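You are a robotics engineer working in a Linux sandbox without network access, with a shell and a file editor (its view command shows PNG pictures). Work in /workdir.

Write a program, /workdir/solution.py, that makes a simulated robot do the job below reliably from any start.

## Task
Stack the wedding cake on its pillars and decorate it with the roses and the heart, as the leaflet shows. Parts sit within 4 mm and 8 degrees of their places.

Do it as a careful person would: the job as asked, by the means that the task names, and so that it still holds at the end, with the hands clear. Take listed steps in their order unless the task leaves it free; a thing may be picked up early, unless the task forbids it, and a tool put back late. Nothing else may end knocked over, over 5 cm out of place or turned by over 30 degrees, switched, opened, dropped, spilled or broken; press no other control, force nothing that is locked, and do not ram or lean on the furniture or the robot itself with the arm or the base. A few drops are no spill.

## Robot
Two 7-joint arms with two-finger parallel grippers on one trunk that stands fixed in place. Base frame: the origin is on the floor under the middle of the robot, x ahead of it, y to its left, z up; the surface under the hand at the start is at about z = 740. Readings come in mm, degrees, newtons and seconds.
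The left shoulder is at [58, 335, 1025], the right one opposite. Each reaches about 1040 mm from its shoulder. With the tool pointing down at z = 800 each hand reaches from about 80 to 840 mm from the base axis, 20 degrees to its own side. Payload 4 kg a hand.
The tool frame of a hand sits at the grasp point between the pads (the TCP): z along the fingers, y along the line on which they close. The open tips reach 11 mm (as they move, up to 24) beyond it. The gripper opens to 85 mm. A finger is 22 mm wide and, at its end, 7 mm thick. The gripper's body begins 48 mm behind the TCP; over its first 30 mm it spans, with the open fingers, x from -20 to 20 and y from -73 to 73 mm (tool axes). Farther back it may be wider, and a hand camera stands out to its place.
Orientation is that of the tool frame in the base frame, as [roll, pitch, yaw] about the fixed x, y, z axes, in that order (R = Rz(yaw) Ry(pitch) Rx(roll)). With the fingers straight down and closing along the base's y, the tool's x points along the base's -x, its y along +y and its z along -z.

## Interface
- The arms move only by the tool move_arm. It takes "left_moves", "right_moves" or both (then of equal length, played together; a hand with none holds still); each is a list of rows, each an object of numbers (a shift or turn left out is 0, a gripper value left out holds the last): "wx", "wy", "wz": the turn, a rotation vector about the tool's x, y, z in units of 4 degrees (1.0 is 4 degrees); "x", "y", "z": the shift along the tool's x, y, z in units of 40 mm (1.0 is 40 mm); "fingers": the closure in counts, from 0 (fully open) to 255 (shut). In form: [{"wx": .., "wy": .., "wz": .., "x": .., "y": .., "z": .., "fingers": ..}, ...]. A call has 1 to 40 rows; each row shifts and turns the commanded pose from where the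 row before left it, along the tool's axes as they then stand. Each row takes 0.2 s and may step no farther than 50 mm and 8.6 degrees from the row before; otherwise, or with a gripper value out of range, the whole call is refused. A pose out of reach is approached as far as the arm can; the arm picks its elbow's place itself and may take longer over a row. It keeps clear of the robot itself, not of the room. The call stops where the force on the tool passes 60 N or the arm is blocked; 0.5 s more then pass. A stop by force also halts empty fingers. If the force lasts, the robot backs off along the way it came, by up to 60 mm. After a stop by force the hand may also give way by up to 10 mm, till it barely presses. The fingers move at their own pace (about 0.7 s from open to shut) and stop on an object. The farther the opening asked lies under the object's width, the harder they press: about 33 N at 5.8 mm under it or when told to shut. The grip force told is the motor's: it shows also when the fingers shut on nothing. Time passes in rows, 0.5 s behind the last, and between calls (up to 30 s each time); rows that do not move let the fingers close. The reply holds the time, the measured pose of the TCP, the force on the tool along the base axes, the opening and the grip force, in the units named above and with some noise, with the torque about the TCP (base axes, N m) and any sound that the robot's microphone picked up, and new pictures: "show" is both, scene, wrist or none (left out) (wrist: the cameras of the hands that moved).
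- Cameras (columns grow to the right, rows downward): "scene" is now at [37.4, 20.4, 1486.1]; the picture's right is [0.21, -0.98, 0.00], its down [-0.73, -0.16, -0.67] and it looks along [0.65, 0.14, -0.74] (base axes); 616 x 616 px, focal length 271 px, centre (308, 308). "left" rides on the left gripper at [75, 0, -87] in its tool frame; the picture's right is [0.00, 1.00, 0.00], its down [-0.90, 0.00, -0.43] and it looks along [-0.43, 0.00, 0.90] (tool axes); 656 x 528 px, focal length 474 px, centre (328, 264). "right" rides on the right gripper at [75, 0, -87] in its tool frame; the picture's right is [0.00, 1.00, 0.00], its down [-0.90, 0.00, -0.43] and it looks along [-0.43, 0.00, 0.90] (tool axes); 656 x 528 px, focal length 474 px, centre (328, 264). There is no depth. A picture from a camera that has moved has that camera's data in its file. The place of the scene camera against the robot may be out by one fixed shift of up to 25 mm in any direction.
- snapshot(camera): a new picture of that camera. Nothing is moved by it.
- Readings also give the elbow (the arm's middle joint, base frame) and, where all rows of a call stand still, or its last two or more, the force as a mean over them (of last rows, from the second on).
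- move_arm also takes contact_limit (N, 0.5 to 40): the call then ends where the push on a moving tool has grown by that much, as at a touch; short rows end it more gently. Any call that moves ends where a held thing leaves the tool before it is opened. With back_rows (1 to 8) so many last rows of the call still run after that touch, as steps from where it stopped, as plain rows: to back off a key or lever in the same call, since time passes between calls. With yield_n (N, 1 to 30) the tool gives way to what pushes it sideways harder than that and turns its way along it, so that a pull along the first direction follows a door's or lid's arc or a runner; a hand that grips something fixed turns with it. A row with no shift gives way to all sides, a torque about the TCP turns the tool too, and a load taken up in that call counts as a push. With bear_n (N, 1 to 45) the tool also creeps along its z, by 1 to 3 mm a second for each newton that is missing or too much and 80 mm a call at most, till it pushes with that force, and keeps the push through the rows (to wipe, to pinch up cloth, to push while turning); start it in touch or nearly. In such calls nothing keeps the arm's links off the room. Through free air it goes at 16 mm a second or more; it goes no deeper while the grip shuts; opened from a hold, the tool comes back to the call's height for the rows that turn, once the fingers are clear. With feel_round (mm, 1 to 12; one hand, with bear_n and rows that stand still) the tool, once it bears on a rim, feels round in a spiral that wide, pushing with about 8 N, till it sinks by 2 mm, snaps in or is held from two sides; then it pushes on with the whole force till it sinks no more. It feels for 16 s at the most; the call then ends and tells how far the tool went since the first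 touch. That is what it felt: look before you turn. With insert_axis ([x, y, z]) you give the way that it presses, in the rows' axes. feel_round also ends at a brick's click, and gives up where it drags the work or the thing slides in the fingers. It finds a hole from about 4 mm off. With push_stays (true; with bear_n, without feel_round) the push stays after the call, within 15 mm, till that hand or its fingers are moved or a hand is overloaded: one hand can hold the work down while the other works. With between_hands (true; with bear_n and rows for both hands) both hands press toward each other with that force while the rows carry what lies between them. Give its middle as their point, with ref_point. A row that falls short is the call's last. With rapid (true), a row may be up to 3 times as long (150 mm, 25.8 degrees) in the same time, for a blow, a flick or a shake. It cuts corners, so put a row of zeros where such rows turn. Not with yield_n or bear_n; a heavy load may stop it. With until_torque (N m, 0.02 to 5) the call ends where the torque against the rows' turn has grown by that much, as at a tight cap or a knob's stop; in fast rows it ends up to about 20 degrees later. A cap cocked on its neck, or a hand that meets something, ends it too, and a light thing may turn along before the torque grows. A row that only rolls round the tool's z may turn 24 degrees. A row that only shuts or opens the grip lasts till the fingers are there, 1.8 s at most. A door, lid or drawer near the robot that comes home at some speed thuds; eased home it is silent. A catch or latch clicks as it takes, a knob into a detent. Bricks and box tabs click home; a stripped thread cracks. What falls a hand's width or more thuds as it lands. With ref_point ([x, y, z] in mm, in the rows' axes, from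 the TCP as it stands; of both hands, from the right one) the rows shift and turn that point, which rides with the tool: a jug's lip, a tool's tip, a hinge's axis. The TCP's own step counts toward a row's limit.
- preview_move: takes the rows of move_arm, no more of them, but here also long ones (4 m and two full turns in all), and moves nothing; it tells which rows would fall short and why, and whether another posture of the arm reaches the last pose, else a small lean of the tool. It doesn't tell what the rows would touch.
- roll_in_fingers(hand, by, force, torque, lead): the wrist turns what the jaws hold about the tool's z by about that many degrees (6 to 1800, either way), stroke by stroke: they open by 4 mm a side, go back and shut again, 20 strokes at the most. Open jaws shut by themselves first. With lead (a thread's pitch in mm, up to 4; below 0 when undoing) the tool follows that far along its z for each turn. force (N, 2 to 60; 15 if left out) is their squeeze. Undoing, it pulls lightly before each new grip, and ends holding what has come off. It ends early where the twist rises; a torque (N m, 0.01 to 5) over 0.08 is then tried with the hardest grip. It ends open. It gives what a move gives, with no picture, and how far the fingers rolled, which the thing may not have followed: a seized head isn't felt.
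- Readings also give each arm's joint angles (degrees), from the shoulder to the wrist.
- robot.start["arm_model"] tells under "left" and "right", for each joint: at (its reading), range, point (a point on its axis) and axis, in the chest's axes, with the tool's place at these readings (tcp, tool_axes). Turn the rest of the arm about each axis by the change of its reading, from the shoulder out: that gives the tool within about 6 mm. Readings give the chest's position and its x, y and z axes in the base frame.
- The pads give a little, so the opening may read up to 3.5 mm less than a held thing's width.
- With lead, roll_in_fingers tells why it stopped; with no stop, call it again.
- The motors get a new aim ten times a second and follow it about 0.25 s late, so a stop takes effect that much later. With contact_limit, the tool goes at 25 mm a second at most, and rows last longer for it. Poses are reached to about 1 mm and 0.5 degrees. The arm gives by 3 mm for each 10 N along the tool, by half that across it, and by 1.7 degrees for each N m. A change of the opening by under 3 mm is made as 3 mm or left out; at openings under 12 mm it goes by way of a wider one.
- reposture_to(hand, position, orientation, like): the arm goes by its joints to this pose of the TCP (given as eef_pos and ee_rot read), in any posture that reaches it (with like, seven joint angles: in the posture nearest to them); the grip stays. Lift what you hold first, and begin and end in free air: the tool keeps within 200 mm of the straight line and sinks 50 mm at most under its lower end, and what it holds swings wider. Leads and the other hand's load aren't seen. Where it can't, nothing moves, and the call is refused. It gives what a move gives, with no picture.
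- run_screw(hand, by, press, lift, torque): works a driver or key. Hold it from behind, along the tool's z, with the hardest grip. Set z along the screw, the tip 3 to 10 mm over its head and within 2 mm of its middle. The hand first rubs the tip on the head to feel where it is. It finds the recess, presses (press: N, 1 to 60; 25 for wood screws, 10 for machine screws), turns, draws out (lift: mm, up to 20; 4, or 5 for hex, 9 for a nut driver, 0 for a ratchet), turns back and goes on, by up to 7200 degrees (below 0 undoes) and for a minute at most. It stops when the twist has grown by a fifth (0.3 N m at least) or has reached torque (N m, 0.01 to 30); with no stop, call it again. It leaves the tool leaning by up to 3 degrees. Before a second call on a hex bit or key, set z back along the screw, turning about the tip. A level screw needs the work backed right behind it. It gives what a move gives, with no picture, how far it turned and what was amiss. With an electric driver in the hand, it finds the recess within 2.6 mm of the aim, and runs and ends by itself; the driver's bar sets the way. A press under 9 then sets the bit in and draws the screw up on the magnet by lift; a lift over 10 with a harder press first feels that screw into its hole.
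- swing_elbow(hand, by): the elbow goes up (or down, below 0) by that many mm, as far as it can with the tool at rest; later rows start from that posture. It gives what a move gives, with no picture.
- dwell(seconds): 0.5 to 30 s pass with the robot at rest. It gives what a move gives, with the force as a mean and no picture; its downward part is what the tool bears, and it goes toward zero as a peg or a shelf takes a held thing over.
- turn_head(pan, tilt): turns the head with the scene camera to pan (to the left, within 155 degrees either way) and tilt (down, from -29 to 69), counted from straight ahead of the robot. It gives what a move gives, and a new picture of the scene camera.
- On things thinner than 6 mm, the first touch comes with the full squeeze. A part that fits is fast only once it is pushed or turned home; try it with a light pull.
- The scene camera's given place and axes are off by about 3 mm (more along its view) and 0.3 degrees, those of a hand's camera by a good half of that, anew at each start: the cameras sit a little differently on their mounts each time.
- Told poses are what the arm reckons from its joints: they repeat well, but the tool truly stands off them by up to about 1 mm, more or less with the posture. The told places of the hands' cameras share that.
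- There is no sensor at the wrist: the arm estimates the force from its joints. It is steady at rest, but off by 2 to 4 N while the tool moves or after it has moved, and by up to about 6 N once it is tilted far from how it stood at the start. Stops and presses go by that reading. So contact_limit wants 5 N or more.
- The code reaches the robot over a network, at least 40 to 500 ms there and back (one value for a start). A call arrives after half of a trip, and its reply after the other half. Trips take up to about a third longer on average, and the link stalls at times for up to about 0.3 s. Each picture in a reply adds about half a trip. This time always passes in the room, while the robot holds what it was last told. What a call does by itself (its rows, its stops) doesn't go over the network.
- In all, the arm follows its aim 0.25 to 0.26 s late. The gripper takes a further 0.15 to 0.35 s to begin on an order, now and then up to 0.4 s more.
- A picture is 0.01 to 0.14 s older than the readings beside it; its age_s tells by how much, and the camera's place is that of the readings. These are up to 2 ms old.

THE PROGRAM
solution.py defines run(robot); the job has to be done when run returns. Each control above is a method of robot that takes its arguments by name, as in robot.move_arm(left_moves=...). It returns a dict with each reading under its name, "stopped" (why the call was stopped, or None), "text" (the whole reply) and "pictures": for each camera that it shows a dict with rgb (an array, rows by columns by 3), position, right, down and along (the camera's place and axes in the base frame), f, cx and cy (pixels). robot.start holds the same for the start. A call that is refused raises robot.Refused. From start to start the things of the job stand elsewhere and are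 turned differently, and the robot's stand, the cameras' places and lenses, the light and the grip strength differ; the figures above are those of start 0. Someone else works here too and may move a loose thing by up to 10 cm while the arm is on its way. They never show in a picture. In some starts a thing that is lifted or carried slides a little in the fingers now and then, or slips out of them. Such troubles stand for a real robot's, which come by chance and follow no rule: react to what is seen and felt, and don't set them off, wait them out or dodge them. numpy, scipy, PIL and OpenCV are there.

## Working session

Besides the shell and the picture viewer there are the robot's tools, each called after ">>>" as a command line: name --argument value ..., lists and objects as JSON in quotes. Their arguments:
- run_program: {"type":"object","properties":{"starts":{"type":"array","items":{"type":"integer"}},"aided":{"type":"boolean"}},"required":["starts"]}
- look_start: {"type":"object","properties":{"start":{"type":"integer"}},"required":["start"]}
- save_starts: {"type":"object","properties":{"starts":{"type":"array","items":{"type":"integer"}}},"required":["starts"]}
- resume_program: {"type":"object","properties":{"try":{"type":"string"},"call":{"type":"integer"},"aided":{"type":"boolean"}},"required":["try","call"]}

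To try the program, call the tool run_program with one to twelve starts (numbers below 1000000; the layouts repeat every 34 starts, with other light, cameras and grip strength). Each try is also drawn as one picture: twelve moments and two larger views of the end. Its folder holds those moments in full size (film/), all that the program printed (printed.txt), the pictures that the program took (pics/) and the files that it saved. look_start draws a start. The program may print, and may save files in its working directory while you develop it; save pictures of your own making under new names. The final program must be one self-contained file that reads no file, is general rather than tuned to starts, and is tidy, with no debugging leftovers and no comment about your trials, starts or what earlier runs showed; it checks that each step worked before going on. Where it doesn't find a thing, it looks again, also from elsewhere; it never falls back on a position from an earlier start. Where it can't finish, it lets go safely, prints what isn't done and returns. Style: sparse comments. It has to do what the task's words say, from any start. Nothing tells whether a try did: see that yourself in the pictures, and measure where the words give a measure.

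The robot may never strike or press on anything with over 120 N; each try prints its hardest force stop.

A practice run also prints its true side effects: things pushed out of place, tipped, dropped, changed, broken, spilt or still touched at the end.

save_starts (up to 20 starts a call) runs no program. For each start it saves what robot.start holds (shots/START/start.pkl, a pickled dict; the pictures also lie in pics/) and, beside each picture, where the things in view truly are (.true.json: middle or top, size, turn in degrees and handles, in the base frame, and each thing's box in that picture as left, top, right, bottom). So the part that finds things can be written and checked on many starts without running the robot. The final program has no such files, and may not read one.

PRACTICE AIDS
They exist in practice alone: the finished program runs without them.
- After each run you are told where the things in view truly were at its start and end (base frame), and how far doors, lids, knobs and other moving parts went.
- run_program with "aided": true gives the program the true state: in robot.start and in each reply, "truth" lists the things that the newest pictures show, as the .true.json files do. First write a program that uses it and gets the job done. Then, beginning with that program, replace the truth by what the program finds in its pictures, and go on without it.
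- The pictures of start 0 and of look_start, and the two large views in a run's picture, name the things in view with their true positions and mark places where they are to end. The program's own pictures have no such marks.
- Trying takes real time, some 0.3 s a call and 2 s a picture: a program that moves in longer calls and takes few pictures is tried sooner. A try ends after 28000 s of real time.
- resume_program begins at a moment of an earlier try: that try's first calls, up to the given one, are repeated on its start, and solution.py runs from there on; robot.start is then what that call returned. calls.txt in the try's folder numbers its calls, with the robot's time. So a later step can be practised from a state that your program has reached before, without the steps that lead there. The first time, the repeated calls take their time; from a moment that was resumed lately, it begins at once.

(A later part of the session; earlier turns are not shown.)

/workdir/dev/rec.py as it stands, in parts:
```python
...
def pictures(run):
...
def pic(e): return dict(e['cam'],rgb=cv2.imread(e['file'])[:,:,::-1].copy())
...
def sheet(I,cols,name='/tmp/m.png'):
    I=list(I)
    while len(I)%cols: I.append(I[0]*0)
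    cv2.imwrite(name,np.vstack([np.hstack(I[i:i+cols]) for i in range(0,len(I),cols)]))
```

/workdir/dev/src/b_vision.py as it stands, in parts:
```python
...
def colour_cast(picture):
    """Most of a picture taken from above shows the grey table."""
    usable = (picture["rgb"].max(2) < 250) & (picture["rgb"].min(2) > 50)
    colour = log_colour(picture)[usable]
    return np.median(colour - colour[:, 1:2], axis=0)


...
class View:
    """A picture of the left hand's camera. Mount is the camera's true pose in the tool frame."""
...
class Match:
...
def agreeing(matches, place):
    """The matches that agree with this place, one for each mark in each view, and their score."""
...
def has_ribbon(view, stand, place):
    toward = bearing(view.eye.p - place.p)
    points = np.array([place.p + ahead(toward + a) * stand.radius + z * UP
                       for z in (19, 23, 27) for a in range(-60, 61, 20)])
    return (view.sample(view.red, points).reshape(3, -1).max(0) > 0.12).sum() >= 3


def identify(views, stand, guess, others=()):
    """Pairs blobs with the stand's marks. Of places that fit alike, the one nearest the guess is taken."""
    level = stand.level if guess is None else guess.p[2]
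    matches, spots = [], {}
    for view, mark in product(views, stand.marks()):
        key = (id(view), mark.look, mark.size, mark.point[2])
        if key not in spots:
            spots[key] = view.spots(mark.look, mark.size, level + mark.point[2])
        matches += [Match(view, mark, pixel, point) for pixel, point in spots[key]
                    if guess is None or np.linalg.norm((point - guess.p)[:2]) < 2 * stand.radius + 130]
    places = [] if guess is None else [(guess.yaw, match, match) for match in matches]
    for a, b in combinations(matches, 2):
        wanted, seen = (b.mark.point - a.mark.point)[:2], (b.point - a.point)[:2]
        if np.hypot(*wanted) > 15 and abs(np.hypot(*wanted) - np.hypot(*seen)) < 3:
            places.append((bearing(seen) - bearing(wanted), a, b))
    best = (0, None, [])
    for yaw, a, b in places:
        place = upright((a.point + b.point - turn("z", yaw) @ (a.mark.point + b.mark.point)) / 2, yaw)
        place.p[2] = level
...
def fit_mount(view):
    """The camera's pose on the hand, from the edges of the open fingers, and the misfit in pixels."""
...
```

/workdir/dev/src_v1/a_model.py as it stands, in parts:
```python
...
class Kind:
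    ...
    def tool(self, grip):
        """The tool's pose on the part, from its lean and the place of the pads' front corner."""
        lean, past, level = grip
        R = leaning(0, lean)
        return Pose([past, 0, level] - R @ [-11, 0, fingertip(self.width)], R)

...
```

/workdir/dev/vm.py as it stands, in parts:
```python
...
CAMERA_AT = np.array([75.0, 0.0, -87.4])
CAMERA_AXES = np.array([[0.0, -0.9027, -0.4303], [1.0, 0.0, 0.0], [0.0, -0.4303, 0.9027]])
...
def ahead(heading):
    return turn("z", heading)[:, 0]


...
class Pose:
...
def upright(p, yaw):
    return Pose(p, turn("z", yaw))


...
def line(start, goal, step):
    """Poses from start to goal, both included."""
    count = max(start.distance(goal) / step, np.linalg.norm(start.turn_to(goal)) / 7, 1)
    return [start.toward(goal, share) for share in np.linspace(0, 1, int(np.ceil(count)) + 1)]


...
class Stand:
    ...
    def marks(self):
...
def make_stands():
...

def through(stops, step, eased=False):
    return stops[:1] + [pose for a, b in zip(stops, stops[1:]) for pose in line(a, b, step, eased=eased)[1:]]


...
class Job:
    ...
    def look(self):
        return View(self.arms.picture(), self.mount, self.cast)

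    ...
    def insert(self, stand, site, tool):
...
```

```bash
cd /workdir; cat dev/src/z_dev.py; cat dev/mock.py; cat dev/summ.py; cat dev/rec.py; cat dev/inhand.py
```

```text
# ---- development hooks ----
import pickle, time, traceback
np.set_printoptions(precision=1, suppress=True, linewidth=200)
_D = dict(n=0, pic=0, truth=[], log=[], last={}, job=None, tag='')
_LOG = open('dev.txt', 'w')
_NAME = {"bottom tier": "bottom cake tier", "middle tier": "middle cake tier", "small tier": "small cake tier"}


def _say(*a):
    print('[c%d t%.0f]' % (_D['n'], _D.get('t', 0)), *a, flush=True, file=_LOG)


class _Proxy:
    def __init__(s, robot):
        s._r, s.start, s.Refused = robot, robot.start, robot.Refused

    def __getattr__(s, name):
        def call(**kw):
            r = getattr(s._r, name)(**kw)
            _D['n'] += 1
            _D['t'] = r.get('t', _D.get('t', 0))
            if r.get('truth'): _D['truth'] = r['truth']
            if r.get('pictures'):
                _D['pic'] += 1
            if name == 'preview_move' and 'short' in r['text']: _say('preview:', r['text'][:200])
            if r.get('stopped'): _say('STOP', r['stopped'][:110], 'F', r.get('left_force'), 'w', r.get('left_grip_width'))
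            for k in r:
                if 'sound' in k.lower() or 'hear' in k.lower(): _say('SOUND', k, r[k])
            _D['log'].append(dict(n=_D['n'], pic=_D['pic'], name=name, tag=_D['tag'], kw={k: v for k, v in kw.items() if 'moves' not in k},
                                  reply={k: v for k, v in r.items() if k not in ('pictures', 'text')},
                                  cam={c: {a: b for a, b in p.items() if a != 'rgb'} for c, p in (r.get('pictures') or {}).items()},
                                  mount=(_D['job'].mount.p, _D['job'].mount.R) if _D['job'] else None))
            return r
        return call


def _wrap(cls, name, after=None, before=None):
    f = getattr(cls, name)
    def g(self, *a, **k):
        if before: before(self, *a, **k)
        r = f(self, *a, **k)
        if after: after(self, r, *a, **k)
        return r
    setattr(cls, name, g)


def _after_update(job, m, stand, views, slack=0.5):
    err = ''
    for t in _D['truth']:
        if t['name'] == _NAME.get(stand.name) and stand.place is not None:
            err = 'err %s yaw %.1f' % (stand.place.p - [*t['centre'][:2], t['foot_top_z'][0]], wrap(stand.place.yaw - t['yaw'] - 90))
    if stand.name == 'rack' and stand.place is not None:
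        e = [np.array(stand.hole(s)[:2]) - t['centre'][:2] for s in stand.sites if s.filled for t in _D['truth']
             if np.hypot(*(stand.hole(s)[:2] - t['centre'][:2])) < 12 and t['foot_top_z'][0] < 762]
        if e: err = 'err %s' % np.mean(e, 0)
    _say(' upd', stand.name, ''.join(x.mark.look[0] for x in m), None if stand.place is None else '%s %.1f' % (stand.place.p, stand.place.yaw), err, ('tilt %.1f' % stand.place.tilt) if slack > 2 and m else '')


def _after_look(job, view):
    tool = view.tool
    for t in _D['truth']:
        c = tool.inverse().at(t['centre'])
        if np.linalg.norm(c) < (110 if 'middle' in t['name'] else 45) and ('carry' in _D['tag'] if 'middle' in t['name'] else len(job.load) or 'small' in _D['tag']) and 'bottom' not in t['name']:
            _say('   hand', t['name'], c, 'tilt', t['tilt'], 'yaw', t['yaw'], 'at', t['centre'], 'w', job.arms.width(), job.arms.squeeze())


def _tagger(name):
    def before(job, *a, **k):
        _D['tag'] = name + ' ' + ' '.join(getattr(x, 'name', '') or (('%d,%d' % (x.u, x.v)) if hasattr(x, 'u') else '') for x in a)
        _say('==', _D['tag'])
    return before


_wrap(Job, '__init__', lambda job, r, *a: _D.update(job=job))
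_wrap(Job, 'update', _after_update)
_wrap(Job, 'look', _after_look)
for _n in ('take', 'insert', 'push_middle', 'carry_middle', 'stack_small', 'sits'):
    _wrap(Job, _n, before=_tagger(_n))
_wrap(Job, 'calibrate', lambda job, r: _say('mount', job.mount.p - CAMERA_AT, Pose([0, 0, 0], CAMERA_AXES).turn_to(job.mount) * 10))
_run = run


def run(robot):
    t0 = time.process_time()
    try:
        _run(_Proxy(robot))
    except Exception:
        traceback.print_exc()
    print(_D['tag'])
    _say('cpu', time.process_time() - t0)
    pickle.dump(_D['log'], open('log.pkl', 'wb'))
import sys,json,glob,pickle,time
sys.path.insert(0,'/workdir/dev')
import numpy as np
import ik as IK
import vm
from vm import *
np.set_printoptions(precision=0,suppress=True,linewidth=200)
def layout(s):
    T={}
    for f in glob.glob(f'/workdir/shots/{s}/pics/*.true.json'):
        for t in json.load(open(f))['things']: T[t['name']]=t
    P=lambda n: upright([*T[n]['centre'][:2],740],T[n]['yaw']+90)
    r=P('large sugar rose')@Pose([26,-50,0])
    return {'bottom tier':P('bottom cake tier'),'middle tier':P('middle cake tier'),'small tier':P('small cake tier'),'rack':r}
class Refused(Exception): pass
class Mock:
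    Refused=Refused
    def __init__(s,start,useik):
        s.start=pickle.load(open(f'/workdir/shots/{start}/start.pkl','rb')); s.st={k:v for k,v in s.start.items() if k!='pictures'}
        s.P={h:Pose(s.st[h+'_eef_pos'],turn('xyz',s.st[h+'_ee_rot'])) for h in('left','right')}
        s.q={h:np.array(s.st[h+'_joint angles']) for h in s.P}; s.n=0; s.rows=0; s.useik=useik; s.tag=''; s.worst={}
    def rep(s):
        s.n+=1
        for h,p in s.P.items():
            s.st[h+'_eef_pos']=p.p; s.st[h+'_ee_rot']=Rotation.from_matrix(p.R).as_euler('xyz',degrees=True)
        return dict(s.st,stopped=None)
    def move_arm(s,**kw):
        for h in s.P:
            for r in kw.get(h+'_moves',[]):
                s.rows+=1
                d=np.array([r.get(k,0) for k in'xyz'])*40; w=np.array([r.get('w'+k,0) for k in 'xyz'])*4
                assert np.linalg.norm(d)<=50 and np.linalg.norm(w)<=8.6,(d,w)
                s.P[h]=s.P[h]@Pose(d,Rotation.from_rotvec(w,degrees=True).as_matrix())
                if 'fingers' in r:
                    w=OPEN-r['fingers']/255*OPEN; s.st[h+'_grip_width']=w+(6 if len(r)==1 and min(abs(k.width-6-w) for k in (ROSE,LARGE_ROSE,HEART,LONG_PILLAR,SHORT_PILLAR))<0.3 else 0); s.st[h+'_gripper_force']=20
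            if s.useik and kw.get(h+'_moves'):
                s.q[h],e,m,_=IK.ik(h,s.P[h].p,s.P[h].R,s.q[h],40)
                if e>2 or m<1: s.worst[s.tag,h]=min(s.worst.get((s.tag,h),99),round(m-e,1))
        return s.rep()
    def dwell(s,**k): return s.rep()
    def preview_move(s,**k): s.n+=1; return {}
class J(Job):
    def look(s): s.pics+=1; return None
    def update(s,stand,views,slack=.5):
        if stand.place is None: stand.place=s.L[stand.name]
        return [1]*6
    def calibrate(s):
        for distance, lean, aside in ((220, -10, 10), (210, 35, 5), (230, 25, 70), (300, 5, 45)): s.look_at(s.bottom.top(), distance, lean, aside)
    def push_middle(s):
        a=s.middle.place.p; super().push_middle(); s.notes.append(f'push {a[:2]}->{s.middle.place.p[:2]}')
    def carry_middle(s,goal,across):
        s.notes.append(f'carry b{across} sw{wrap(goal.yaw-s.middle.place.yaw):.0f} z{goal.p[2]:.0f}'); super().carry_middle(goal,across)
    def holds(s,stand,sites,tools):
        r=super().holds(stand,sites,tools); site,h,tool=r[0]
        pose=upright(stand.hole(site),h)@tool
        room=clearance(pose.at(hand_points(site.kind.opening)),np.vstack([s.columns(stand),*stand.columns(body=False,without=site)]))
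        if room<5: s.notes.append(f'{site.kind.name}@{stand.name[:4]} room {room:.1f}')
        return r
if __name__=='__main__':
  useik='ik' in sys.argv
  for st in [int(a) for a in sys.argv[1:] if a!='ik'] or range(20):
    t0=time.process_time(); m=Mock(st,useik); j=J(m); j.L=layout(st); j.pics=0; j.notes=[]
    try:
        for name,step in j.steps(): m.tag=name; step()
        j.leave(); res='ok'
    except Trouble as e:
        import traceback; res=f'FAIL {name}: {e} '+' '.join(f'{f.name}:{f.lineno}' for f in traceback.extract_tb(e.__traceback__)[2:])
    print(st,res,'calls',m.n,'rows',m.rows,'pics',j.pics,'cpu %.0f'%(time.process_time()-t0),'|','; '.join(j.notes),m.worst or '',flush=True)
import sys,re,glob,pickle,numpy as np
for d in sys.argv[1:]:
    print('#',d); tag=''; first=None; last={}
    for l in open(d+'/dev.txt'):
        l=l.rstrip(); c=l.split()[0][1:]
        if '==' in l:
            tag=l.split('==')[1].strip()
            if 'take' in tag or 'carry' in tag or 'stack_small' in tag: first=None
        elif ' upd ' in l:
            m=re.match(r'.*upd (\w+)( tier)? (\w*) +\[(.*?)\] (\S+)',l)
            if m:
                p=np.array(m[4].split(),float); n=m[1]
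                if n in last and np.linalg.norm(p-last[n])>5 and p[2]<745 and 'push' not in tag: print('  MOVED',c,tag,n,last[n],p)
                last[n]=p
                e=re.search(r'err \[(.*?)\]',l)
                if e and np.abs(np.array(e[1].split(),float)).max()>2.6 and int(c[1:])>20: print('  ERR',tag,'|',l[:110])
                if 'tilt' in l: print('  ',l[:120])
        elif ' hand ' in l and 'STOP' not in l and 'preview' not in l:
            m=re.match(r'.*hand (.*?) \[(.*?)\] tilt (\d+)',l); p=np.array(m[2].split(),float)
            if first is None or first[0]!=m[1]: first=(m[1],p)
            if 'tier' in m[1]:
                if int(m[3])>1 and (first[0],m[3])!=last.get('t'): print('  TILT',l[:110])
                last['t']=(first[0],m[3])
            elif np.linalg.norm(p-first[1])>1.9 or int(m[3])>2: print('  SLIDE',tag,first[1],'|',l[:110])
        else: print('  ',tag,'|',l[:150].replace('the force on the tool changed by as much as was asked; the commanded pose now li','touch'))
from vm import *
import pickle,glob,json,os
np.set_printoptions(precision=2,suppress=True,linewidth=170)
def pictures(run):
    L=pickle.load(open(run+'/log.pkl','rb')); fs=sorted(glob.glob(run+'/pics/*_left.png'),key=lambda f:int(os.path.basename(f).split('_')[0]))
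    E=[e for e in L if 'left' in e['cam']]
    fs=fs[len(fs)-len(E):]; st=None; k=0; out=[]
    for e in L:
        if 'left_eef_pos' in e['reply']: st=e['reply']
        if 'left' in e['cam']:
            out.append(dict(n=e['n'],tag=e['tag'],cam=e['cam']['left'],file=fs[k],state=st,truth=e['reply'].get('truth'),mount=Pose(*e['mount']),extra=e.get('extra'))); k+=1
    return out
def pic(e): return dict(e['cam'],rgb=cv2.imread(e['file'])[:,:,::-1].copy())
def startpic(run):
    s=run.rstrip('/').split('start')[-1]; f=f'/workdir/shots/{s}/start.pkl'
    return pickle.load(open(f,'rb'))['pictures']['left'] if os.path.exists(f) else pickle.load(open(run+'/start.pkl','rb'))
def sheet(I,cols,name='/tmp/m.png'):
    I=list(I)
    while len(I)%cols: I.append(I[0]*0)
    cv2.imwrite(name,np.vstack([np.hstack(I[i:i+cols]) for i in range(0,len(I),cols)]))
import sys,re,numpy as np
for d in sys.argv[1:]:
    out=[];cur=None
    for l in open(d+'/dev.txt'):
        if '== take' in l: cur=[];out.append(cur)
        if '== carry' in l or '== stack' in l: cur=None
        m=re.match(r'.*hand (.*?) \[(.*?)\] tilt (\d+).* w (\S+) (\S+)',l)
        if m and cur is not None and 'tier' not in m[1]: cur.append((m[1],np.array(m[2].split(),float),int(m[3]),float(m[4]),float(m[5])))
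    s=''
    for c in out:
        if not c: continue
        c=[x for x in c if x[0]==c[0][0]]
        P=np.array([x[1] for x in c]); s+=' %s%.0f,%.0f/%.1f/%d'%(c[0][0][0],P[0][0],P[0][2],np.linalg.norm(P-P[0],axis=1).max(),max(x[2] for x in c))
    print(d[-7:],s)
```

```bash
cd /workdir; ls runs; ls runs/021_start36 2>/dev/null | head -20; cat dev/t11.py; cat dev/ev.py; cat dev/ik.py; nproc; ls shots
```

```text
002_start1
003_start0
004_start0
005_start0
006_start0
007_start0
008_start0
009_start0
010_start0
011_start0
012_start0
013_start0
014_start0
015_start0
016_start0
017_start0
018_start0
019_start1
019_start2
019_start3
019_start4
020_start10
020_start11
020_start12
020_start5
020_start6
020_start7
020_start8
020_start9
021_start13
021_start14
021_start15
021_start16
021_start17
021_start18
021_start19
021_start34
021_start35
021_start36
021_start37
021_start38
calls.txt
dev.txt
film
film.png
log.pkl
pics
printed.txt
solution.py
from rec import *
import vm,sys,re
KINDS={k.name:k for k in (LARGE_ROSE,ROSE,LONG_PILLAR,SHORT_PILLAR,HEART)}
SC=[]
f0=vm.fit_outline
def fo(*a): r=f0(*a); SC.append(r[1]); return r
vm.fit_outline=fo
for run in sys.argv[1:]:
    E=pictures('/workdir/runs/'+run); cast=colour_cast(pic(E[0])); mount,_=fit_mount(View(pic(E[0]),Pose(CAMERA_AT,CAMERA_AXES),cast))
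    for k,e in enumerate(E):
        t=e['tag'].split(' ')[0]
        if t=='take': kind=KINDS[e['tag'][5:].strip()]
        if t not in('take','insert'): continue
        gf=lambda j: 0<=j<len(E) and E[j]['state']['left_gripper_force']>5
        lean=e['state']['left_ee_rot'][1]; g=np.argmin([abs(x[0]-lean) for x in kind.grips]); tool=kind.tools()[g]
        if abs(kind.grips[g][0]-lean)>2: continue
        v=View(pic(e),mount,cast)
        if gf(k):
            SC.clear(); new=fit_hold(v,kind,tool); tip=[0,0,-kind.spike]
            print('H',run[-7:],e['n'],kind.name.replace(' ','_'),*np.round((tool@new.inverse()).at(tip)[[0,2]]-[0,-kind.spike],1),*np.round(SC,2))
        elif (t=='take' and gf(k+1)) or (t=='insert' and gf(k-1)):
            part=v.tool@tool.inverse(); st=make_stands()[2]; st.place=upright(part.p-(kind.height+15+st.height)*UP,part.yaw); out=[]
            for dv in (0,24):
                SC.clear(); r=standing(v,st,Site(kind,0,dv)); out+=[-9 if r is None else round(r,1),round(SC[0],2) if SC else 0]
            print('S'+t[0],run[-7:],e['n'],kind.name.replace(' ','_'),*out)
import numpy as np
L=[l.split() for f in('/tmp/o1.txt','/tmp/o2.txt') for l in open(f)]
np.set_printoptions(precision=2,suppress=True,linewidth=170)
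for t,k in sorted({(l[0],l[3]) for l in L}):
    A=np.array([l[4:] for l in L if (l[0],l[3])==(t,k)],float); print(t,k,len(A),*[np.percentile(A[:,c],[0,5,50,95,100]) for c in range(4)])
for l in L:
    if l[0]=='H' and max(abs(float(l[4])),abs(float(l[5])))>2.4 or l[0]!='H' and abs(float(l[4]))>2.5: print(*l)
import sys; sys.path.insert(0,'/workdir/dev')
from geo import *
S=pickle.load(open('/workdir/shots/0/start.pkl','rb')); M=S['arm_model']; CH=np.array(S['chest position'])
def rot(a,d):
    t=np.radians(d); K=np.array([[0,-a[2],a[1]],[a[2],0,-a[0]],[-a[1],a[0],0]]); return np.eye(3)+np.sin(t)*K+(1-np.cos(t))*K@K
def fk(h,q):
    m=M[h]; R=np.eye(3); t=np.zeros(3); P=[];A=[]
    for k in range(7):
        a=np.array(m['axis'][k]); a/=np.linalg.norm(a); p=np.array(m['point'][k])
        P.append(R@p+t); A.append(R@a)
        r=rot(a,q[k]-m['at'][k]); t=R@(p-r@p)+t; R=R@r
    return R@m['tcp']+t+CH, R@np.array(m['tool_axes']).T, np.array(P)+CH, np.array(A)
def ik(h,p,R,q,it=60,null=True):
    lim=np.array(M[h]['range']); q=np.array(q,float)
    for i in range(it):
        t,Q,P,A=fk(h,q)
        e=np.r_[(p-t)/300,Rot.from_matrix(R@Q.T).as_rotvec()]
        J=np.r_[np.cross(A,t-P).T/300,A.T]
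        Ji=J.T@np.linalg.inv(J@J.T+1e-4*np.eye(6))
        dq=np.degrees(Ji@e)
        if null and i<it-6:
            g=np.exp(-(lim[:,1]-q)/12)*-1+np.exp(-(q-lim[:,0])/12)
            g=g/(np.abs(g).max()+0.02)*3
            dq+=(np.eye(7)-Ji@J)@g
        q+=dq/max(1,np.abs(dq).max()/12)
    t,Q,P,A=fk(h,q)
    return q,np.linalg.norm(p-t),min((lim[:,1]-q)[[0,1,2,3,4,5,6]].min(),(q-lim[:,0]).min()),P[3]
2
0
1
10
11
12
13
14
15
16
17
18
19
2
3
4
5
6
7
8
9
```

View /workdir/start0/pics/000_scene.png

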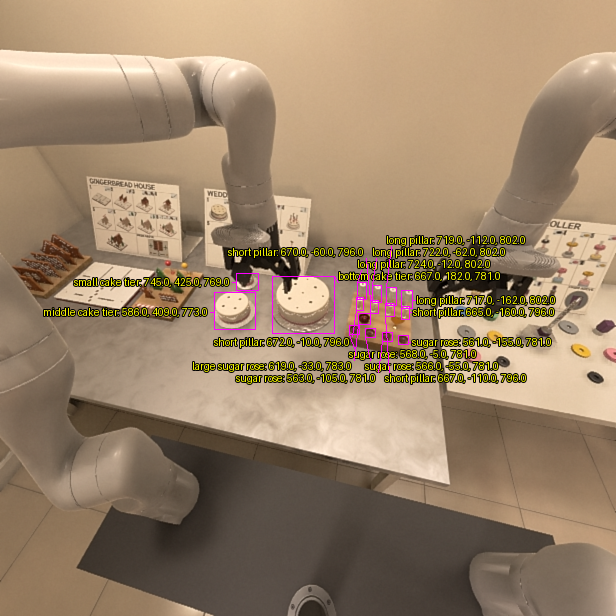

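View /workdir/runs/021_start37/film.png

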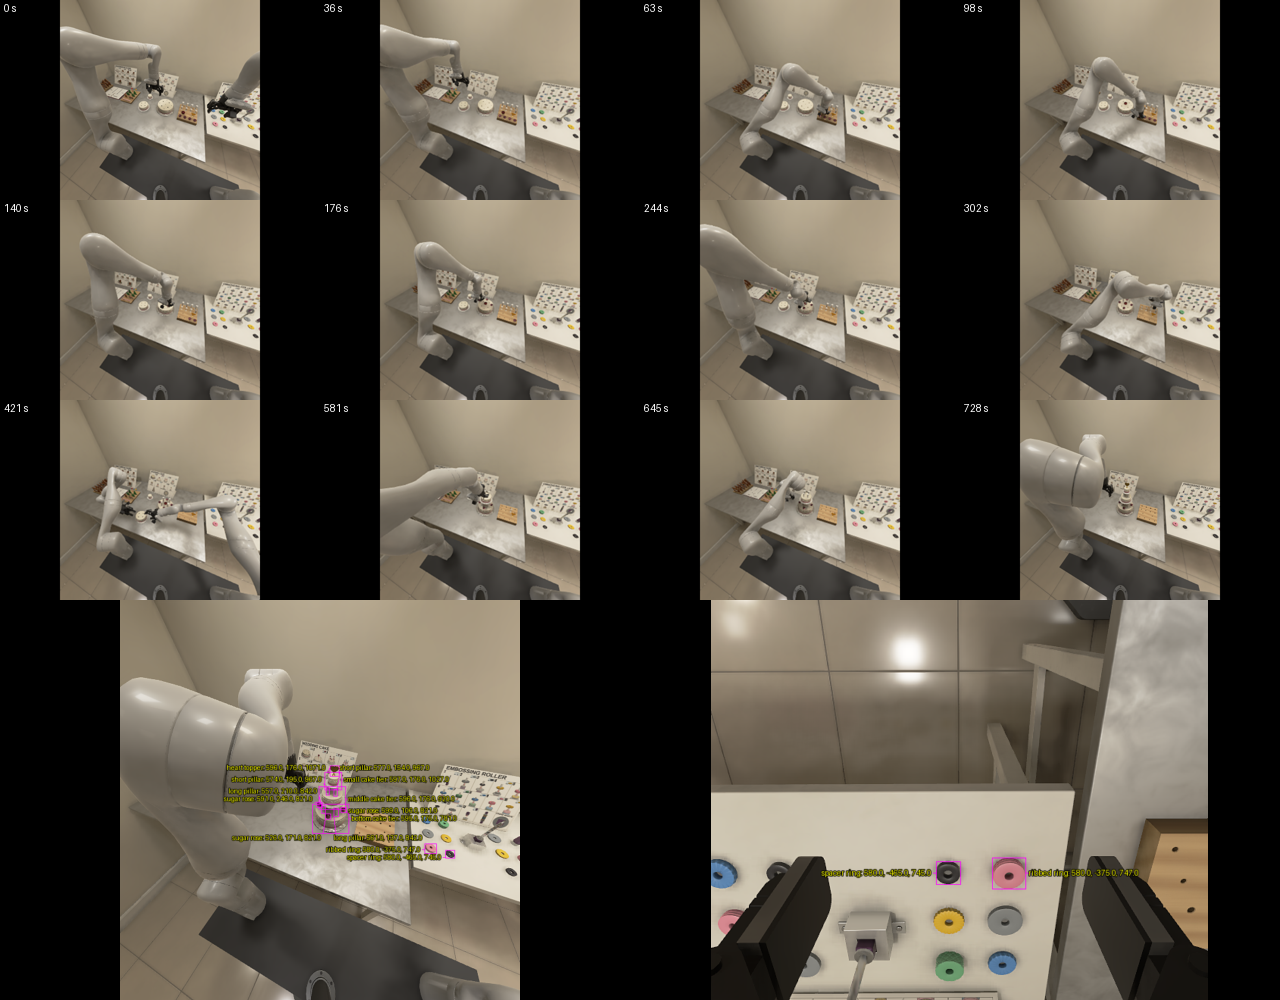

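```bash
cd /workdir/dev; cat > /tmp/lay.py <<'E'
import sys; sys.path.insert(0,'/workdir/dev')
import json,glob,pickle,numpy as np
np.set_printoptions(precision=0,suppress=True,linewidth=200)
for s in range(20):
    T={}
    for f in glob.glob(f'/workdir/shots/{s}/pics/*.true.json'):
        for t in json.load(open(f))['things']: T[t['name']]=t
    S=pickle.load(open(f'/workdir/shots/{s}/start.pkl','rb'))
    print(s,*[f"{n[:3]} {np.array(T[n]['centre'][:2])} {T[n]['yaw']+90:.0f}" for n in('bottom cake tier','middle cake tier','small cake tier','large sugar rose')],np.array(S['left_joint angles']),np.array(S['right_joint angles']),np.array(S['left_eef_pos']))
E
python3 /tmp/lay.py; head -60 /workdir/runs/021_start37/dev.txt
```

```text
0 bot [667. 182.] -1 mid [586. 409.] -1 sma [745. 425.] -5 lar [619. -33.] -3 [-28.  19. -66.  87.  18.  85. 141.] [-19.  18. -57.  83.  15.  87. 142.] [ 415.  199. 1089.]
1 bot [641. 198.] -7 mid [572. 417.] 2 sma [736. 405.] 19 lar [560. -31.] -12 [-15.  30. -52.  80.  24.  82. 143.] [ -9.  18. -45.  85.  13.  82. 144.] [ 504.  202. 1038.]
2 bot [616. 196.] 2 mid [579. 436.] -21 sma [734. 411.] 11 lar [612.  -8.] -7 [-16.   8. -38.  89.   5.  84. 157.] [-12.  28. -46.  79.  20.  81. 147.] [ 400.  226. 1100.]
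3 bot [595. 176.] 4 mid [516. 426.] 24 sma [698. 428.] 23 lar [570. -36.] 0 [  9.  17. -25.  79.   7.  85. 147.] [-17.  31. -53.  83.  24.  78. 143.] [ 438.  140. 1093.]
4 bot [663. 198.] 5 mid [525. 434.] -2 sma [706. 383.] -7 lar [530. -28.] -21 [-26.  19. -66.  84.  18.  87. 141.] [-12.  32. -50.  81.  25.  78. 141.] [ 417.  195. 1102.]
5 bot [654. 169.] 1 mid [541. 410.] -7 sma [714. 353.] 0 lar [558. -41.] -3 [-25.  34. -68.  80.  32.  87. 138.] [-20.  30. -56.  80.  24.  83. 144.] [ 497.  221. 1051.]
6 bot [650. 202.] 3 mid [516. 438.] -21 sma [696. 444.] -20 lar [532. -49.] -9 [ -8.  10. -32.  86.   5.  86. 156.] [  2.  17. -32.  79.   9.  87. 146.] [ 409.  210. 1110.]
7 bot [656. 177.] 5 mid [568. 445.] -17 sma [719. 429.] -2 lar [594. -46.] -9 [  3.  17. -30.  85.   8.  81. 146.] [-12.  30. -47.  80.  21.  80. 145.] [ 434.  153. 1070.]
8 bot [589. 174.] -2 mid [488. 408.] 18 sma [681. 369.] -13 lar [486. -29.] -2 [  4.  16. -29.  78.   8.  88. 148.] [-32.  33. -70.  88.  31.  81. 140.] [ 433.  154. 1112.]
9 bot [652. 185.] 11 mid [589. 445.] 4 sma [738. 374.] -3 lar [609. -33.] -2 [-18.  26. -47.  84.  19.  78. 150.] [ -5.  31. -43.  75.  21.  81. 143.] [ 491.  232. 1034.]
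10 bot [643. 183.] 5 mid [576. 422.] -8 sma [719. 443.] 2 lar [571. -62.] 20 [-14.  29. -49.  81.  22.  80. 145.] [ -6.  32. -44.  78.  22.  79. 142.] [ 504.  205. 1030.]
11 bot [603. 185.] 13 mid [541. 444.] -4 sma [737. 420.] 2 lar [640. -52.] -13 [ -1.  17. -35.  86.  10.  80. 146.] [ -6.  18. -42.  85.  12.  82. 143.] [ 432.  158. 1066.]
12 bot [653. 181.] 5 mid [521. 420.] -10 sma [693. 363.] -6 lar [554. -40.] -24 [  2.  22. -38.  84.  14.  78. 139.] [-22.  13. -51.  87.  10.  85. 151.] [ 443.  122. 1044.]
13 bot [587. 195.] -5 mid [540. 441.] 13 sma [708. 383.] -15 lar [559. -71.] 19 [-24.  33. -66.  80.  30.  85. 140.] [-18.  30. -56.  78.  25.  85. 144.] [ 497.  221. 1049.]
14 bot [664. 180.] -1 mid [585. 425.] 16 sma [740. 399.] 7 lar [608. -59.] -7 [ -7.  21. -49.  81.  16.  85. 139.] [-27.  29. -59.  88.  26.  77. 145.] [ 437.  145. 1084.]
15 bot [678. 189.] 4 mid [526. 445.] 2 sma [662. 452.] -10 lar [501. -35.] -11 [-29.  20. -69.  84.  18.  89. 141.] [-28.  18. -64.  88.  16.  84. 143.] [ 414.  200. 1110.]
16 bot [592. 196.] -3 mid [580. 445.] -11 sma [730. 385.] 0 lar [450. -38.] 20 [-14.  22. -55.  86.  18.  81. 138.] [-18.  30. -56.  78.  25.  84. 143.] [ 431.  160. 1061.]
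17 bot [649. 180.] 6 mid [544. 418.] -19 sma [731. 432.] 10 lar [561. -35.] 5 [ -5.  28. -38.  78.  17.  80. 147.] [-12.  16. -46.  85.  12.  84. 146.] [ 512.  182. 1032.]
18 bot [609. 189.] 8 mid [489. 416.] -11 sma [667. 444.] 29 lar [500. -33.] -16 [ -3.  15. -36.  80.   9.  88. 147.] [-34.  33. -72.  87.  31.  83. 140.] [ 428.  166. 1111.]
19 bot [661. 170.] 3 mid [564. 434.] 1 sma [713. 400.] -9 lar [589. -59.] -7 [ -1.  14. -31.  86.   7.  82. 150.] [-36.  34. -76.  85.  32.  87. 140.] [ 424.  178. 1083.]
[c2 t4]  upd bottom tier ggddddddddd [594.9 176.5 739.9] 3.4 err [-0.1  1.5 -0.1] yaw -0.6 
[c5 t6]  upd bottom tier gddddddddd [594.9 176.1 740. ] 3.5 err [-0.1  1.1  0. ] yaw -0.5 
[c8 t9]  upd bottom tier ddddddddd [595.  175.9 739.8] 3.4 err [ 0.   0.9 -0.2] yaw -0.6 
[c11 t13]  upd bottom tier gddddddddd [594.4 175.6 739.5] 3.5 err [-0.6  0.6 -0.5] yaw -0.5 
[c14 t17]  upd bottom tier ddddddddd [593.9 174.9 740. ] 3.4 err [-1.1 -0.1 -0. ] yaw -0.6 
[c17 t21]  upd bottom tier ddddddddd [594.1 176.  739.9] 3.5 err [-0.9  1.  -0.1] yaw -0.5 
[c17 t21] mount [-0.3  0.7  1.1] [ 0.5 -3.5 -0.2]
[c20 t25]  upd middle tier  None  
[c20 t25]  upd small tier  None  
[c20 t25]  upd rack rrrrr [595.4 -87.4 740. ] -0.6 err [-0.1 -0.8] 
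[c23 t28]  upd rack rrrr [595.1 -87.  740. ] -0.6 err [-0.4 -0.4] 
[c26 t31]  upd middle tier  None  
[c26 t31]  upd small tier  None  
[c29 t35]  upd middle tier  None  
[c29 t35]  upd small tier gd [698.  427.1 740. ] 22.3 err [-1.  -0.9  0. ] yaw -0.7 
[c32 t39]  upd middle tier  None  
[c35 t42]  upd middle tier  None  
[c38 t46]  upd middle tier ggdddd [515.7 425.2 740. ] 23.3 err [-0.3 -0.8  0. ] yaw -0.7 
[c41 t49]  upd middle tier ggdddd [515.6 425.4 739.7] 23.2 err [-0.4 -0.6 -0.3] yaw -0.8 
[c44 t52]  upd small tier gd [697.5 427.2 740. ] 22.3 err [-1.5 -0.8 -0. ] yaw -0.7 
[c44 t52] == take large rose
[c47 t57]  upd rack rrrr [595.1 -87.  740. ] -0.6 err [-0.4 -0.5] 
[c50 t60]  upd rack rrr [594.8 -86.4 740. ] -0.3 err [-0.8  0.2] 
[c57 t72]    hand large sugar rose [-1.5  0.8 30.1] tilt 0 yaw -91.0 at [542.0, -25.0, 876.0] w 34.0 15.6
[c57 t72]  upd rack drrr [593.9 -86.9 740. ] -0.4 err [-1.6 -0.3] 
[c57 t72] == insert bottom tier 0,0 
[c60 t75]    hand large sugar rose [-1.2  1.1 30.2] tilt 0 yaw -77.0 at [507.0, 187.0, 899.0] w 34.0 15.5
[c60 t75]  upd bottom tier ggdddd [594.6 174.6 739.4] 3.3 err [-0.4 -0.4 -0.6] yaw -0.7 
[c63 t78]    hand large sugar rose [-1.1  0.8 29.7] tilt 0 yaw -77.0 at [596.0, 175.0, 855.0] w 34.0 15.4
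[c63 t78]  upd bottom tier ddddddd [594.6 175.1 738.9] 3.3 err [-0.4  0.1 -1.1] yaw -0.7 
[c68 t87] == take rose
[c71 t90]  upd rack drrr [594.7 -86.9 740. ] -0.2 err [-0.8 -0.3] 
[c74 t93]  upd rack drrr [593.6 -86.3 739.9] -0.5 err [-1.9  0.3] 
[c81 t104]    hand sugar rose [-2.1  0.8 32.4] tilt 0 yaw -90.0 at [494.0, 6.0, 874.0] w 26.7 18.5
[c81 t104]  upd rack drrr [594.  -86.2 740. ] -0.2 err [-1.4  0.4] 
[c81 t104] == insert bottom tier 70,0 
[c84 t108]    hand sugar rose [-1.6  0.5 33.2] tilt 1 yaw -62.0 at [577.0, 188.0, 897.0] w 26.7 18.5
[c84 t108]  upd bottom tier rddddddd [594.7 175.1 739. ] 3.3 err [-0.3  0.1 -1. ] yaw -0.7 
[c87 t110]    hand sugar rose [-1.6  0.7 33.4] tilt 1 yaw -62.0 at [666.0, 179.0, 852.0] w 26.7 18.6
[c87 t110]  upd bottom tier dddd [594.8 175.4 739.1] 3.4 err [-0.2  0.4 -0.9] yaw -0.6 
[c92 t119] == take rose
[c95 t123]  upd rack drrr [594.8 -86.9 740. ] -0.3 err [-0.7 -0.3] 
[c98 t126]  upd rack ddrr [594.5 -86.7 739.8] -0.4 err [-1.  -0.1] 
[c105 t137]    hand sugar rose [-1.2  0.8 33.3] tilt 0 yaw -90.0 at [494.0, -43.0, 874.0] w 26.7 18.5
[c105 t137]  upd rack dddrr [594.4 -86.9 739.8] -0.5 err [-1.  -0.3] 
[c105 t137] == insert bottom tier 0,-70 
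[c108 t140]    hand sugar rose [-0.6  0.9 33.1] tilt 0 yaw -66.0 at [512.0, 128.0, 898.0] w 26.7 18.3
[c108 t140]  upd bottom tier ggrrddddd [594.8 174.6 739.2] 3.3 err [-0.2 -0.4 -0.8] yaw -0.7 
[c111 t143]    hand sugar rose [-1.1  0.4 33.2] tilt 1 yaw -66.0 at [600.0, 104.0, 852.0] w 26.7 18.4
[c111 t143]  upd bottom tier rrddd [594.2 175.  739.7] 3.3 err [-0.8  0.  -0.3] yaw -0.7 
[c116 t152] == take rose
[c119 t155]  upd rack ddrr [594.8 -86.9 739.9] -0.4 err [-0.7 -0.3] 
[c122 t158]  upd rack dddr [594.5 -86.9 739.5] -0.5 err [-1.  -0.3] 
[c129 t170]    hand sugar rose [-0.7  0.7 32.1] tilt 0 yaw -90.0 at [493.0, -94.0, 874.0] w 26.7 18.9
[c129 t170]  upd rack ddddr [594.7 -87.2 739.4] -0.5 err [-0.8 -0.6] 
[c129 t170] == insert bottom tier 0,70 
[c132 t174]    hand sugar rose [-0.8  1.2 32.4] tilt 0 yaw -55.0 at [501.0, 247.0, 899.0] w 26.7 18.2
[c132 t174]  upd bottom tier ggrrdddd [594.3 174.8 739.5] 3.2 err [-0.7 -0.2 -0.5] yaw -0.8 
[c135 t176]    hand sugar rose [-0.3  0.8 32. ] tilt 0 yaw -55.0 at [591.0, 245.0, 853.0] w 26.7 18.2
[c135 t176]  upd bottom tier grddd [594.7 175.  739.2] 3.3 err [-0.3  0.  -0.8] yaw -0.7 
```

```bash
cd /workdir/dev; python3 - <<'E'
import re
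p='src/b_vision.py'; s=open(p).read()
old=s[s.index('def identify('):s.index('    places = [] if guess is None')]
new='''def pairings(views, stand, guess):
    """Every blob with every mark of the stand that it may be."""
    level = stand.level if guess is None else guess.p[2]
    matches, spots = [], {}
    for view, mark in product(views, stand.marks()):
        key = (id(view), mark.look, mark.size, mark.point[2])
        if key not in spots:
            spots[key] = view.spots(mark.look, mark.size, level + mark.point[2])
        matches += [Match(view, mark, pixel, point) for pixel, point in spots[key]
                    if guess is None or np.linalg.norm((point - guess.p)[:2]) < 2 * stand.radius + 130]
    return matches


def in_place(view, stand):
    """Whether the view, which may be a grazing one, shows the stand where it is thought to be."""
    matches = pairings([view], stand, stand.place)
    count = len(agreeing(matches, stand.place)[0]) if matches else 0
    return count + (stand.beads > 0 and has_ribbon(view, stand, stand.place)) >= 2


def identify(views, stand, guess, others=()):
    """The stand's place and the matches that show it. Of places that fit alike, the one nearest the guess is taken."""
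    level = stand.level if guess is None else guess.p[2]
    matches = pairings(views, stand, guess)
'''
s=s.replace(old,new); open(p,'w').write(s)
p='src/c_moving.py'; s=open(p).read()
s=s.replace('''def through(stops, step, eased=False):
    return stops[:1] + [pose for a, b in zip(stops, stops[1:]) for pose in line(a, b, step, eased=eased)[1:]]''','''def through(stops, step):
    return stops[:1] + [pose for a, b in zip(stops, stops[1:]) for pose in line(a, b, step)[1:]]''')
open(p,'w').write(s)
E
./build.sh; cat > t12.py <<'E'
from rec import *
import vm,sys
I=[]
for run in sys.argv[1:]:
    E=pictures('/workdir/runs/'+run); cast=colour_cast(pic(E[0])); mount,_=fit_mount(View(pic(E[0]),Pose(CAMERA_AT,CAMERA_AXES),cast))
    out=[]; seen={}
    for k,e in enumerate(E):
        t=e['tag'].split(' ')[0]
        if t not in('carry_middle','stack_small'): continue
        seen[t]=seen.get(t,0)+1
        st=make_stands()[1 if t[0]=='c' else 2]
        T=[x for x in e['truth'] or [] if x['name']==st.name.replace('tier','cake tier')]
        if not T or T[0]['foot_top_z'][0]>745: continue
        v=View(pic(e),mount,cast)
        if np.linalg.norm(v.tool.p-T[0]['centre'])>140: continue
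        st.place=upright([*T[0]['centre'][:2],740],T[0]['yaw']+90)
        m=pairings([v],st,st.place); a=agreeing(m,st.place)[0] if m else []
        p0=st.place; fp=0; rng=np.random.default_rng(0)
        for i in range(60):
            st.place=upright(p0.p+ahead(rng.uniform(0,360))*rng.uniform(15,100),p0.yaw+rng.uniform(-20,20)); fp+=in_place(v,st)
        out.append(f"{t[0]}{e['n']} z{v.tool.p[2]:.0f} {''.join(x.mark.look[0] for x in a)}{'R' if has_ribbon(v,st,p0) else ''} fp{fp}")
        if len(I)<6: I.append(cv2.resize(cv2.imread(e['file']),None,fx=.6,fy=.6))
    print(run,' | '.join(out))
sheet(I,3)
E
python3 t12.py $(cd ../runs; ls -d 019* 020* 021* | grep -v 36)
```

```text
1005 ../vm.py
019_start1 c283 z813 ggddddR fp0 | c289 z788 ggR fp0 | s417 z805 gdR fp0 | s424 z760 gR fp0
019_start2 c277 z814 ggddddR fp0 | c283 z788 ggdR fp0 | s408 z806 gdR fp0 | s415 z761 gR fp0
019_start3 c286 z813 gggddddR fp0 | c292 z788 gggR fp0 | s417 z805 gdR fp0 | s424 z760 gR fp0
019_start4 c273 z814 gggddddR fp0 | c279 z788 gggdR fp0 | s403 z805 gdR fp0 | s410 z760 gR fp0
020_start10 c277 z814 ggddddR fp1 | c283 z789 ggdR fp0 | c285 z800 R fp0 | s408 z806 gdR fp0 | s415 z760 gR fp0
020_start11 c286 z814 ggddddR fp0 | c292 z788 gggdR fp0 | s417 z805 gR fp0 | s424 z761 R fp0
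020_start12 c273 z814 gggddddR fp0 | c279 z789 gggdR fp0 | s410 z760 R fp0 | s412 z780 R fp0
020_start5 c273 z814 gggddddR fp1 | c279 z788 gggdR fp0 | s403 z806 gdR fp0 | s410 z761 gR fp0
020_start6 c282 z814 ggddddR fp0 | c288 z789 ggdR fp0 | s412 z806 ggdR fp0 | s419 z760 gR fp0
020_start7 c283 z813 ggddddR fp0 | c289 z788 ggddR fp0 | s413 z805 gdR fp0 | s420 z760 gR fp0
020_start8 c286 z814 gggddddR fp0 | c292 z788 gggR fp0 | s420 z805 gR fp0 | s427 z760 gR fp0 | s429 z763 R fp0
020_start9 c277 z813 gggddddR fp0 | c283 z788 gggR fp0 | s408 z805 gR fp0 | s415 z760 gR fp0
021_start13 
021_start14 c277 z814 ggddddR fp0 | c283 z789 gggdR fp0 | s408 z805 gdR fp0 | s415 z760 gR fp0
021_start15 c273 z814 gggddddR fp0 | c279 z788 gggdR fp0 | s404 z805 ggdR fp0 | s411 z761 gR fp0
021_start16 c286 z814 ggddddR fp0 | c292 z788 ggdR fp0 | s417 z805 gdR fp0 | s424 z761 gR fp0
021_start17 c270 z813 ggddddR fp0 | c276 z788 ggR fp0 | s400 z806 gdR fp0 | s407 z761 gR fp0
021_start18 c273 z814 ggdddR fp0 | c279 z789 R fp0 | c281 z801 R fp0
021_start19 c277 z813 ggddddR fp0 | c283 z787 ggdR fp0 | c285 z800  fp0 | s407 z806 gdR fp0 | s414 z760 gR fp0
021_start34 c277 z813 ggddddR fp0 | c283 z788 gggdR fp0 | c285 z800  fp0 | s408 z805 gdR fp0 | s415 z759 gR fp0
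021_start35 c289 z814 ggdddR fp0 | c295 z788 ggR fp0 | s423 z805 gdR fp0 | s430 z760 gR fp0
021_start37 c286 z813 gggddddR fp0 | c292 z788 gggdR fp0 | s417 z805 gdR fp0 | s424 z759 gR fp0
021_start38 c273 z814 gggddddR fp0 | c279 z788 gggdR fp0 | s403 z804 gdR fp0 | s410 z760 gR fp0
```

View /tmp/m.png

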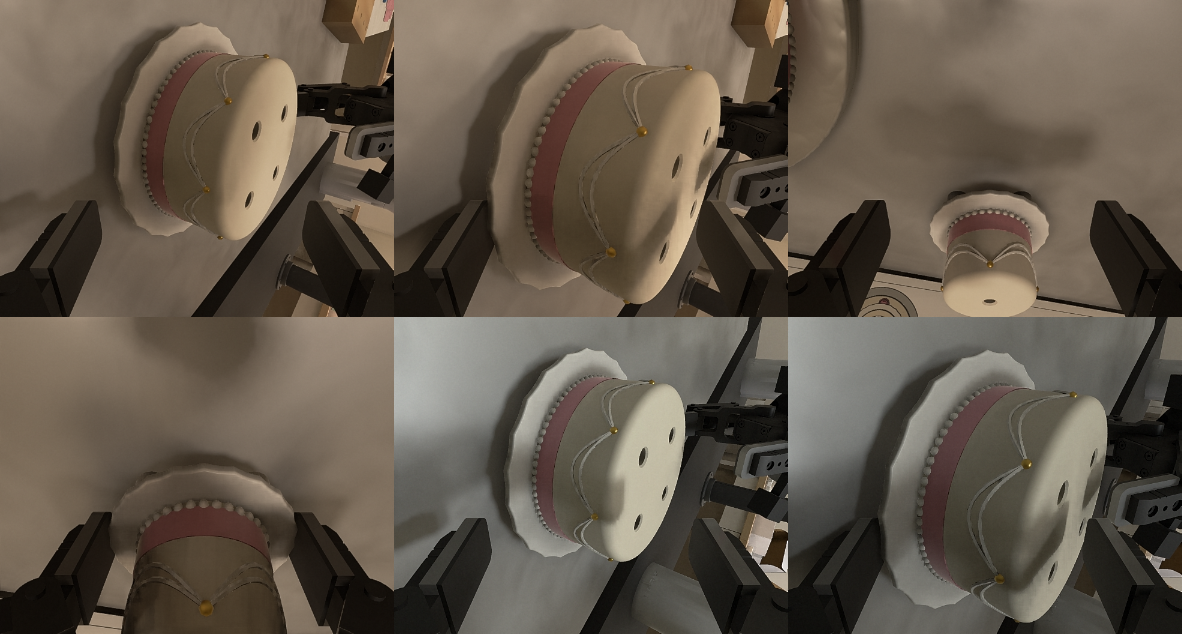

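```bash
cd /workdir/dev; cat > t13.py <<'E'
import pickle,glob,numpy as np,sys
np.set_printoptions(precision=1,suppress=True,linewidth=170)
R={}
for run in sorted(glob.glob('/workdir/runs/019*')+glob.glob('/workdir/runs/02*')):
    L=pickle.load(open(run+'/log.pkl','rb'))
    for k,e in enumerate(L):
        if e['tag'].startswith('take'): kind=e['tag'][5:]
        if e['tag'].startswith('insert') and e['kw'].get('contact_limit')==6 and L[k-1]['kw'].get('contact_limit')==6:
            a,b=L[k-1]['reply'],e['reply']; h=[x['reply'] for x in L[:k-1] if 'left_force' in x['reply']][-1]; c=L[k+1]['reply']
            R.setdefault(kind,[]).append([a['left_force'][2]-h['left_force'][2],b['left_force'][2]-a['left_force'][2],c['left_force'][2]-b['left_force'][2],a['left_eef_pos'][2]-b['left_eef_pos'][2],bool(b['stopped'])])
            if '13' in run[-2:] and 'long' in kind: print(run[-7:],h['left_force'],a['left_force'],b['left_force'],a['left_eef_pos'],b['left_eef_pos'],a['stopped'])
for k,v in R.items():
    v=np.array(v,float); print(k,len(v),*[np.percentile(v[:,c],[0,5,50,95,100]) for c in range(4)],v[:,4].sum())
print([k for k in L[5]['reply']])
E
python3 t13.py
```

```text
start13 [1.4, 1.2, -0.2] [1.8, 0.5, -0.7] [1.3, 3.7, 0.3] [606.5, 159.0, 900.4] [606.3, 159.9, 868.4] None
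start13 [1.4, -0.3, -0.3] [1.2, 1.5, 0.6] [1.8, 4.1, 1.3] [612.7, 225.7, 899.2] [612.2, 225.5, 867.1] None
start13 [0.3, 0.0, -1.0] [0.4, 0.6, -1.2] [0.6, 3.6, 1.6] [535.3, 163.4, 900.7] [535.2, 164.5, 868.3] None
start13 [1.6, 1.2, 1.3] [1.5, 0.7, 1.3] [1.7, 2.5, 0.8] [540.1, 232.6, 907.6] [540.5, 233.5, 906.6] stopped in row 4 (left hand): the force on the tool changed by as much as was asked; the commanded pose now lies on the row's line, as far along as the tool got
start13 [0.2, 0.3, 1.5] [0.5, 1.3, 1.2] [0.8, 2.2, 2.0] [543.4, 232.5, 904.4] [542.3, 233.1, 903.3] stopped in row 5 (left hand): the force on the tool changed by as much as was asked; the commanded pose now lies on the row's line, as far along as the tool got
start13 [0.7, 2.0, -0.5] [0.6, 1.7, 2.2] [0.8, 0.4, 0.7] [543.5, 233.5, 903.7] [543.5, 233.2, 901.4] stopped in row 5 (left hand): the force on the tool changed by as much as was asked; the commanded pose now lies on the row's line, as far along as the tool got
large rose 23 [-0.7 -0.7  0.1  1.4  1.8] [-0.6 -0.6  0.5  1.7  2. ] [-0.9 -0.8  0.2  0.3  0.3] [22.5 22.9 24.4 24.9 24.9] 0.0
rose 93 [-1.6 -0.8  0.5  1.6  2.2] [-2.6 -1.5  0.1  1.8  3.1] [-0.8 -0.3  0.1  0.2  2. ] [ 2.5 23.  24.2 25.3 26. ] 1.0
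long pillar 94 [-1.4 -0.6  0.3  1.7  2.7] [-2.5 -1.8  0.   1.5  2.8] [-1.6 -0.9  0.1  0.4  1.4] [ 1.  30.8 32.1 33.2 33.6] 3.0
short pillar 84 [-1.7 -0.8  0.7  2.1  3.5] [-2.1 -1.5  0.1  1.5  3. ] [-1.5 -0.2  0.1  0.2  0.5] [23.5 24.3 25.4 26.4 27.2] 0.0
heart 20 [-1.3 -1.2  0.2  1.6  1.7] [-1.8 -1.1  0.4  1.5  1.8] [-1.9 -0.6  0.   0.2  0.2] [21.8 22.3 23.3 24.  24.3] 0.0
['stopped', 'every row is in reach', 'truth']
```

```bash
cd /workdir; grep -n "STOP" runs/019*/dev.txt runs/02*/dev.txt | sed 's/the force on the tool changed by as much as was asked; the commanded pose now li/touch/' | cut -c1-200; cat runs/021_start13/printed.txt; ls runs/021_start13; cat runs/021_start13/calls.txt | tail -5
```

```text
runs/019_start1/dev.txt:169:[c422 t558] STOP stopped in row 1 (left hand): the held thing left the tool; the commanded pose is now the measured one F [-0.1, -0.5, -0.6] w 75.1
runs/020_start6/dev.txt:171:[c417 t537] STOP stopped in row 1 (left hand): the held thing left the tool; the commanded pose is now the measured one F [1.5, 0.4, -1.8] w 84.5
runs/020_start8/dev.txt:175:[c428 t672] STOP stopped in row 1 (left hand): the held thing left the tool; the commanded pose is now the measured one F [0.3, -1.5, 0.9] w 75.1
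runs/021_start13/dev.txt:51:[c113 t117] STOP stopped in row 4 (left hand): touch F [1.2, 0.5, -0.6] w 26.8
runs/021_start13/dev.txt:116:[c265 t303] STOP stopped in row 4 (left hand): touch F [1.5, 0.7, 1.3] w 14.8
runs/021_start13/dev.txt:117:[c266 t304] STOP stopped in row 4 (left hand): touch F [1.7, 2.5, 0.8] w 14.8
runs/021_start13/dev.txt:122:[c274 t311] STOP stopped in row 5 (left hand): touch F [0.5, 1.3, 1.2] w 14.4
runs/021_start13/dev.txt:123:[c275 t312] STOP stopped in row 4 (left hand): touch F [0.8, 2.2, 2.0] w 14.4
runs/021_start13/dev.txt:128:[c283 t319] STOP stopped in row 5 (left hand): touch F [0.6, 1.7, 2.2] w 14.4
runs/021_start13/dev.txt:129:[c284 t321] STOP stopped in row 4 (left hand): touch F [0.8, 0.4, 0.7] w 14.4
runs/021_start34/dev.txt:166:[c413 t596] STOP stopped in row 1 (left hand): the held thing left the tool; the commanded pose is now the measured one F [0.5, 0.3, 1.0] w 75.2
runs/021_start37/dev.txt:169:[c422 t652] STOP stopped in row 1 (left hand): the held thing left the tool; the commanded pose is now the measured one F [2.1, 0.5, 0.2] w 75.6
Stopped: the long pillar does not go into its hole. Not done: the long pillars, the middle tier, the short pillars, the small tier, the heart.
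insert bottom tier -36,36 
calls.txt
dev.txt
film
film.png
log.pkl
pics
printed.txt
solution.py
283 319.3 s move_arm
284 320.7 s move_arm
285 322.1 s move_arm
286 322.2 s preview_move
287 325.6 s move_arm
```

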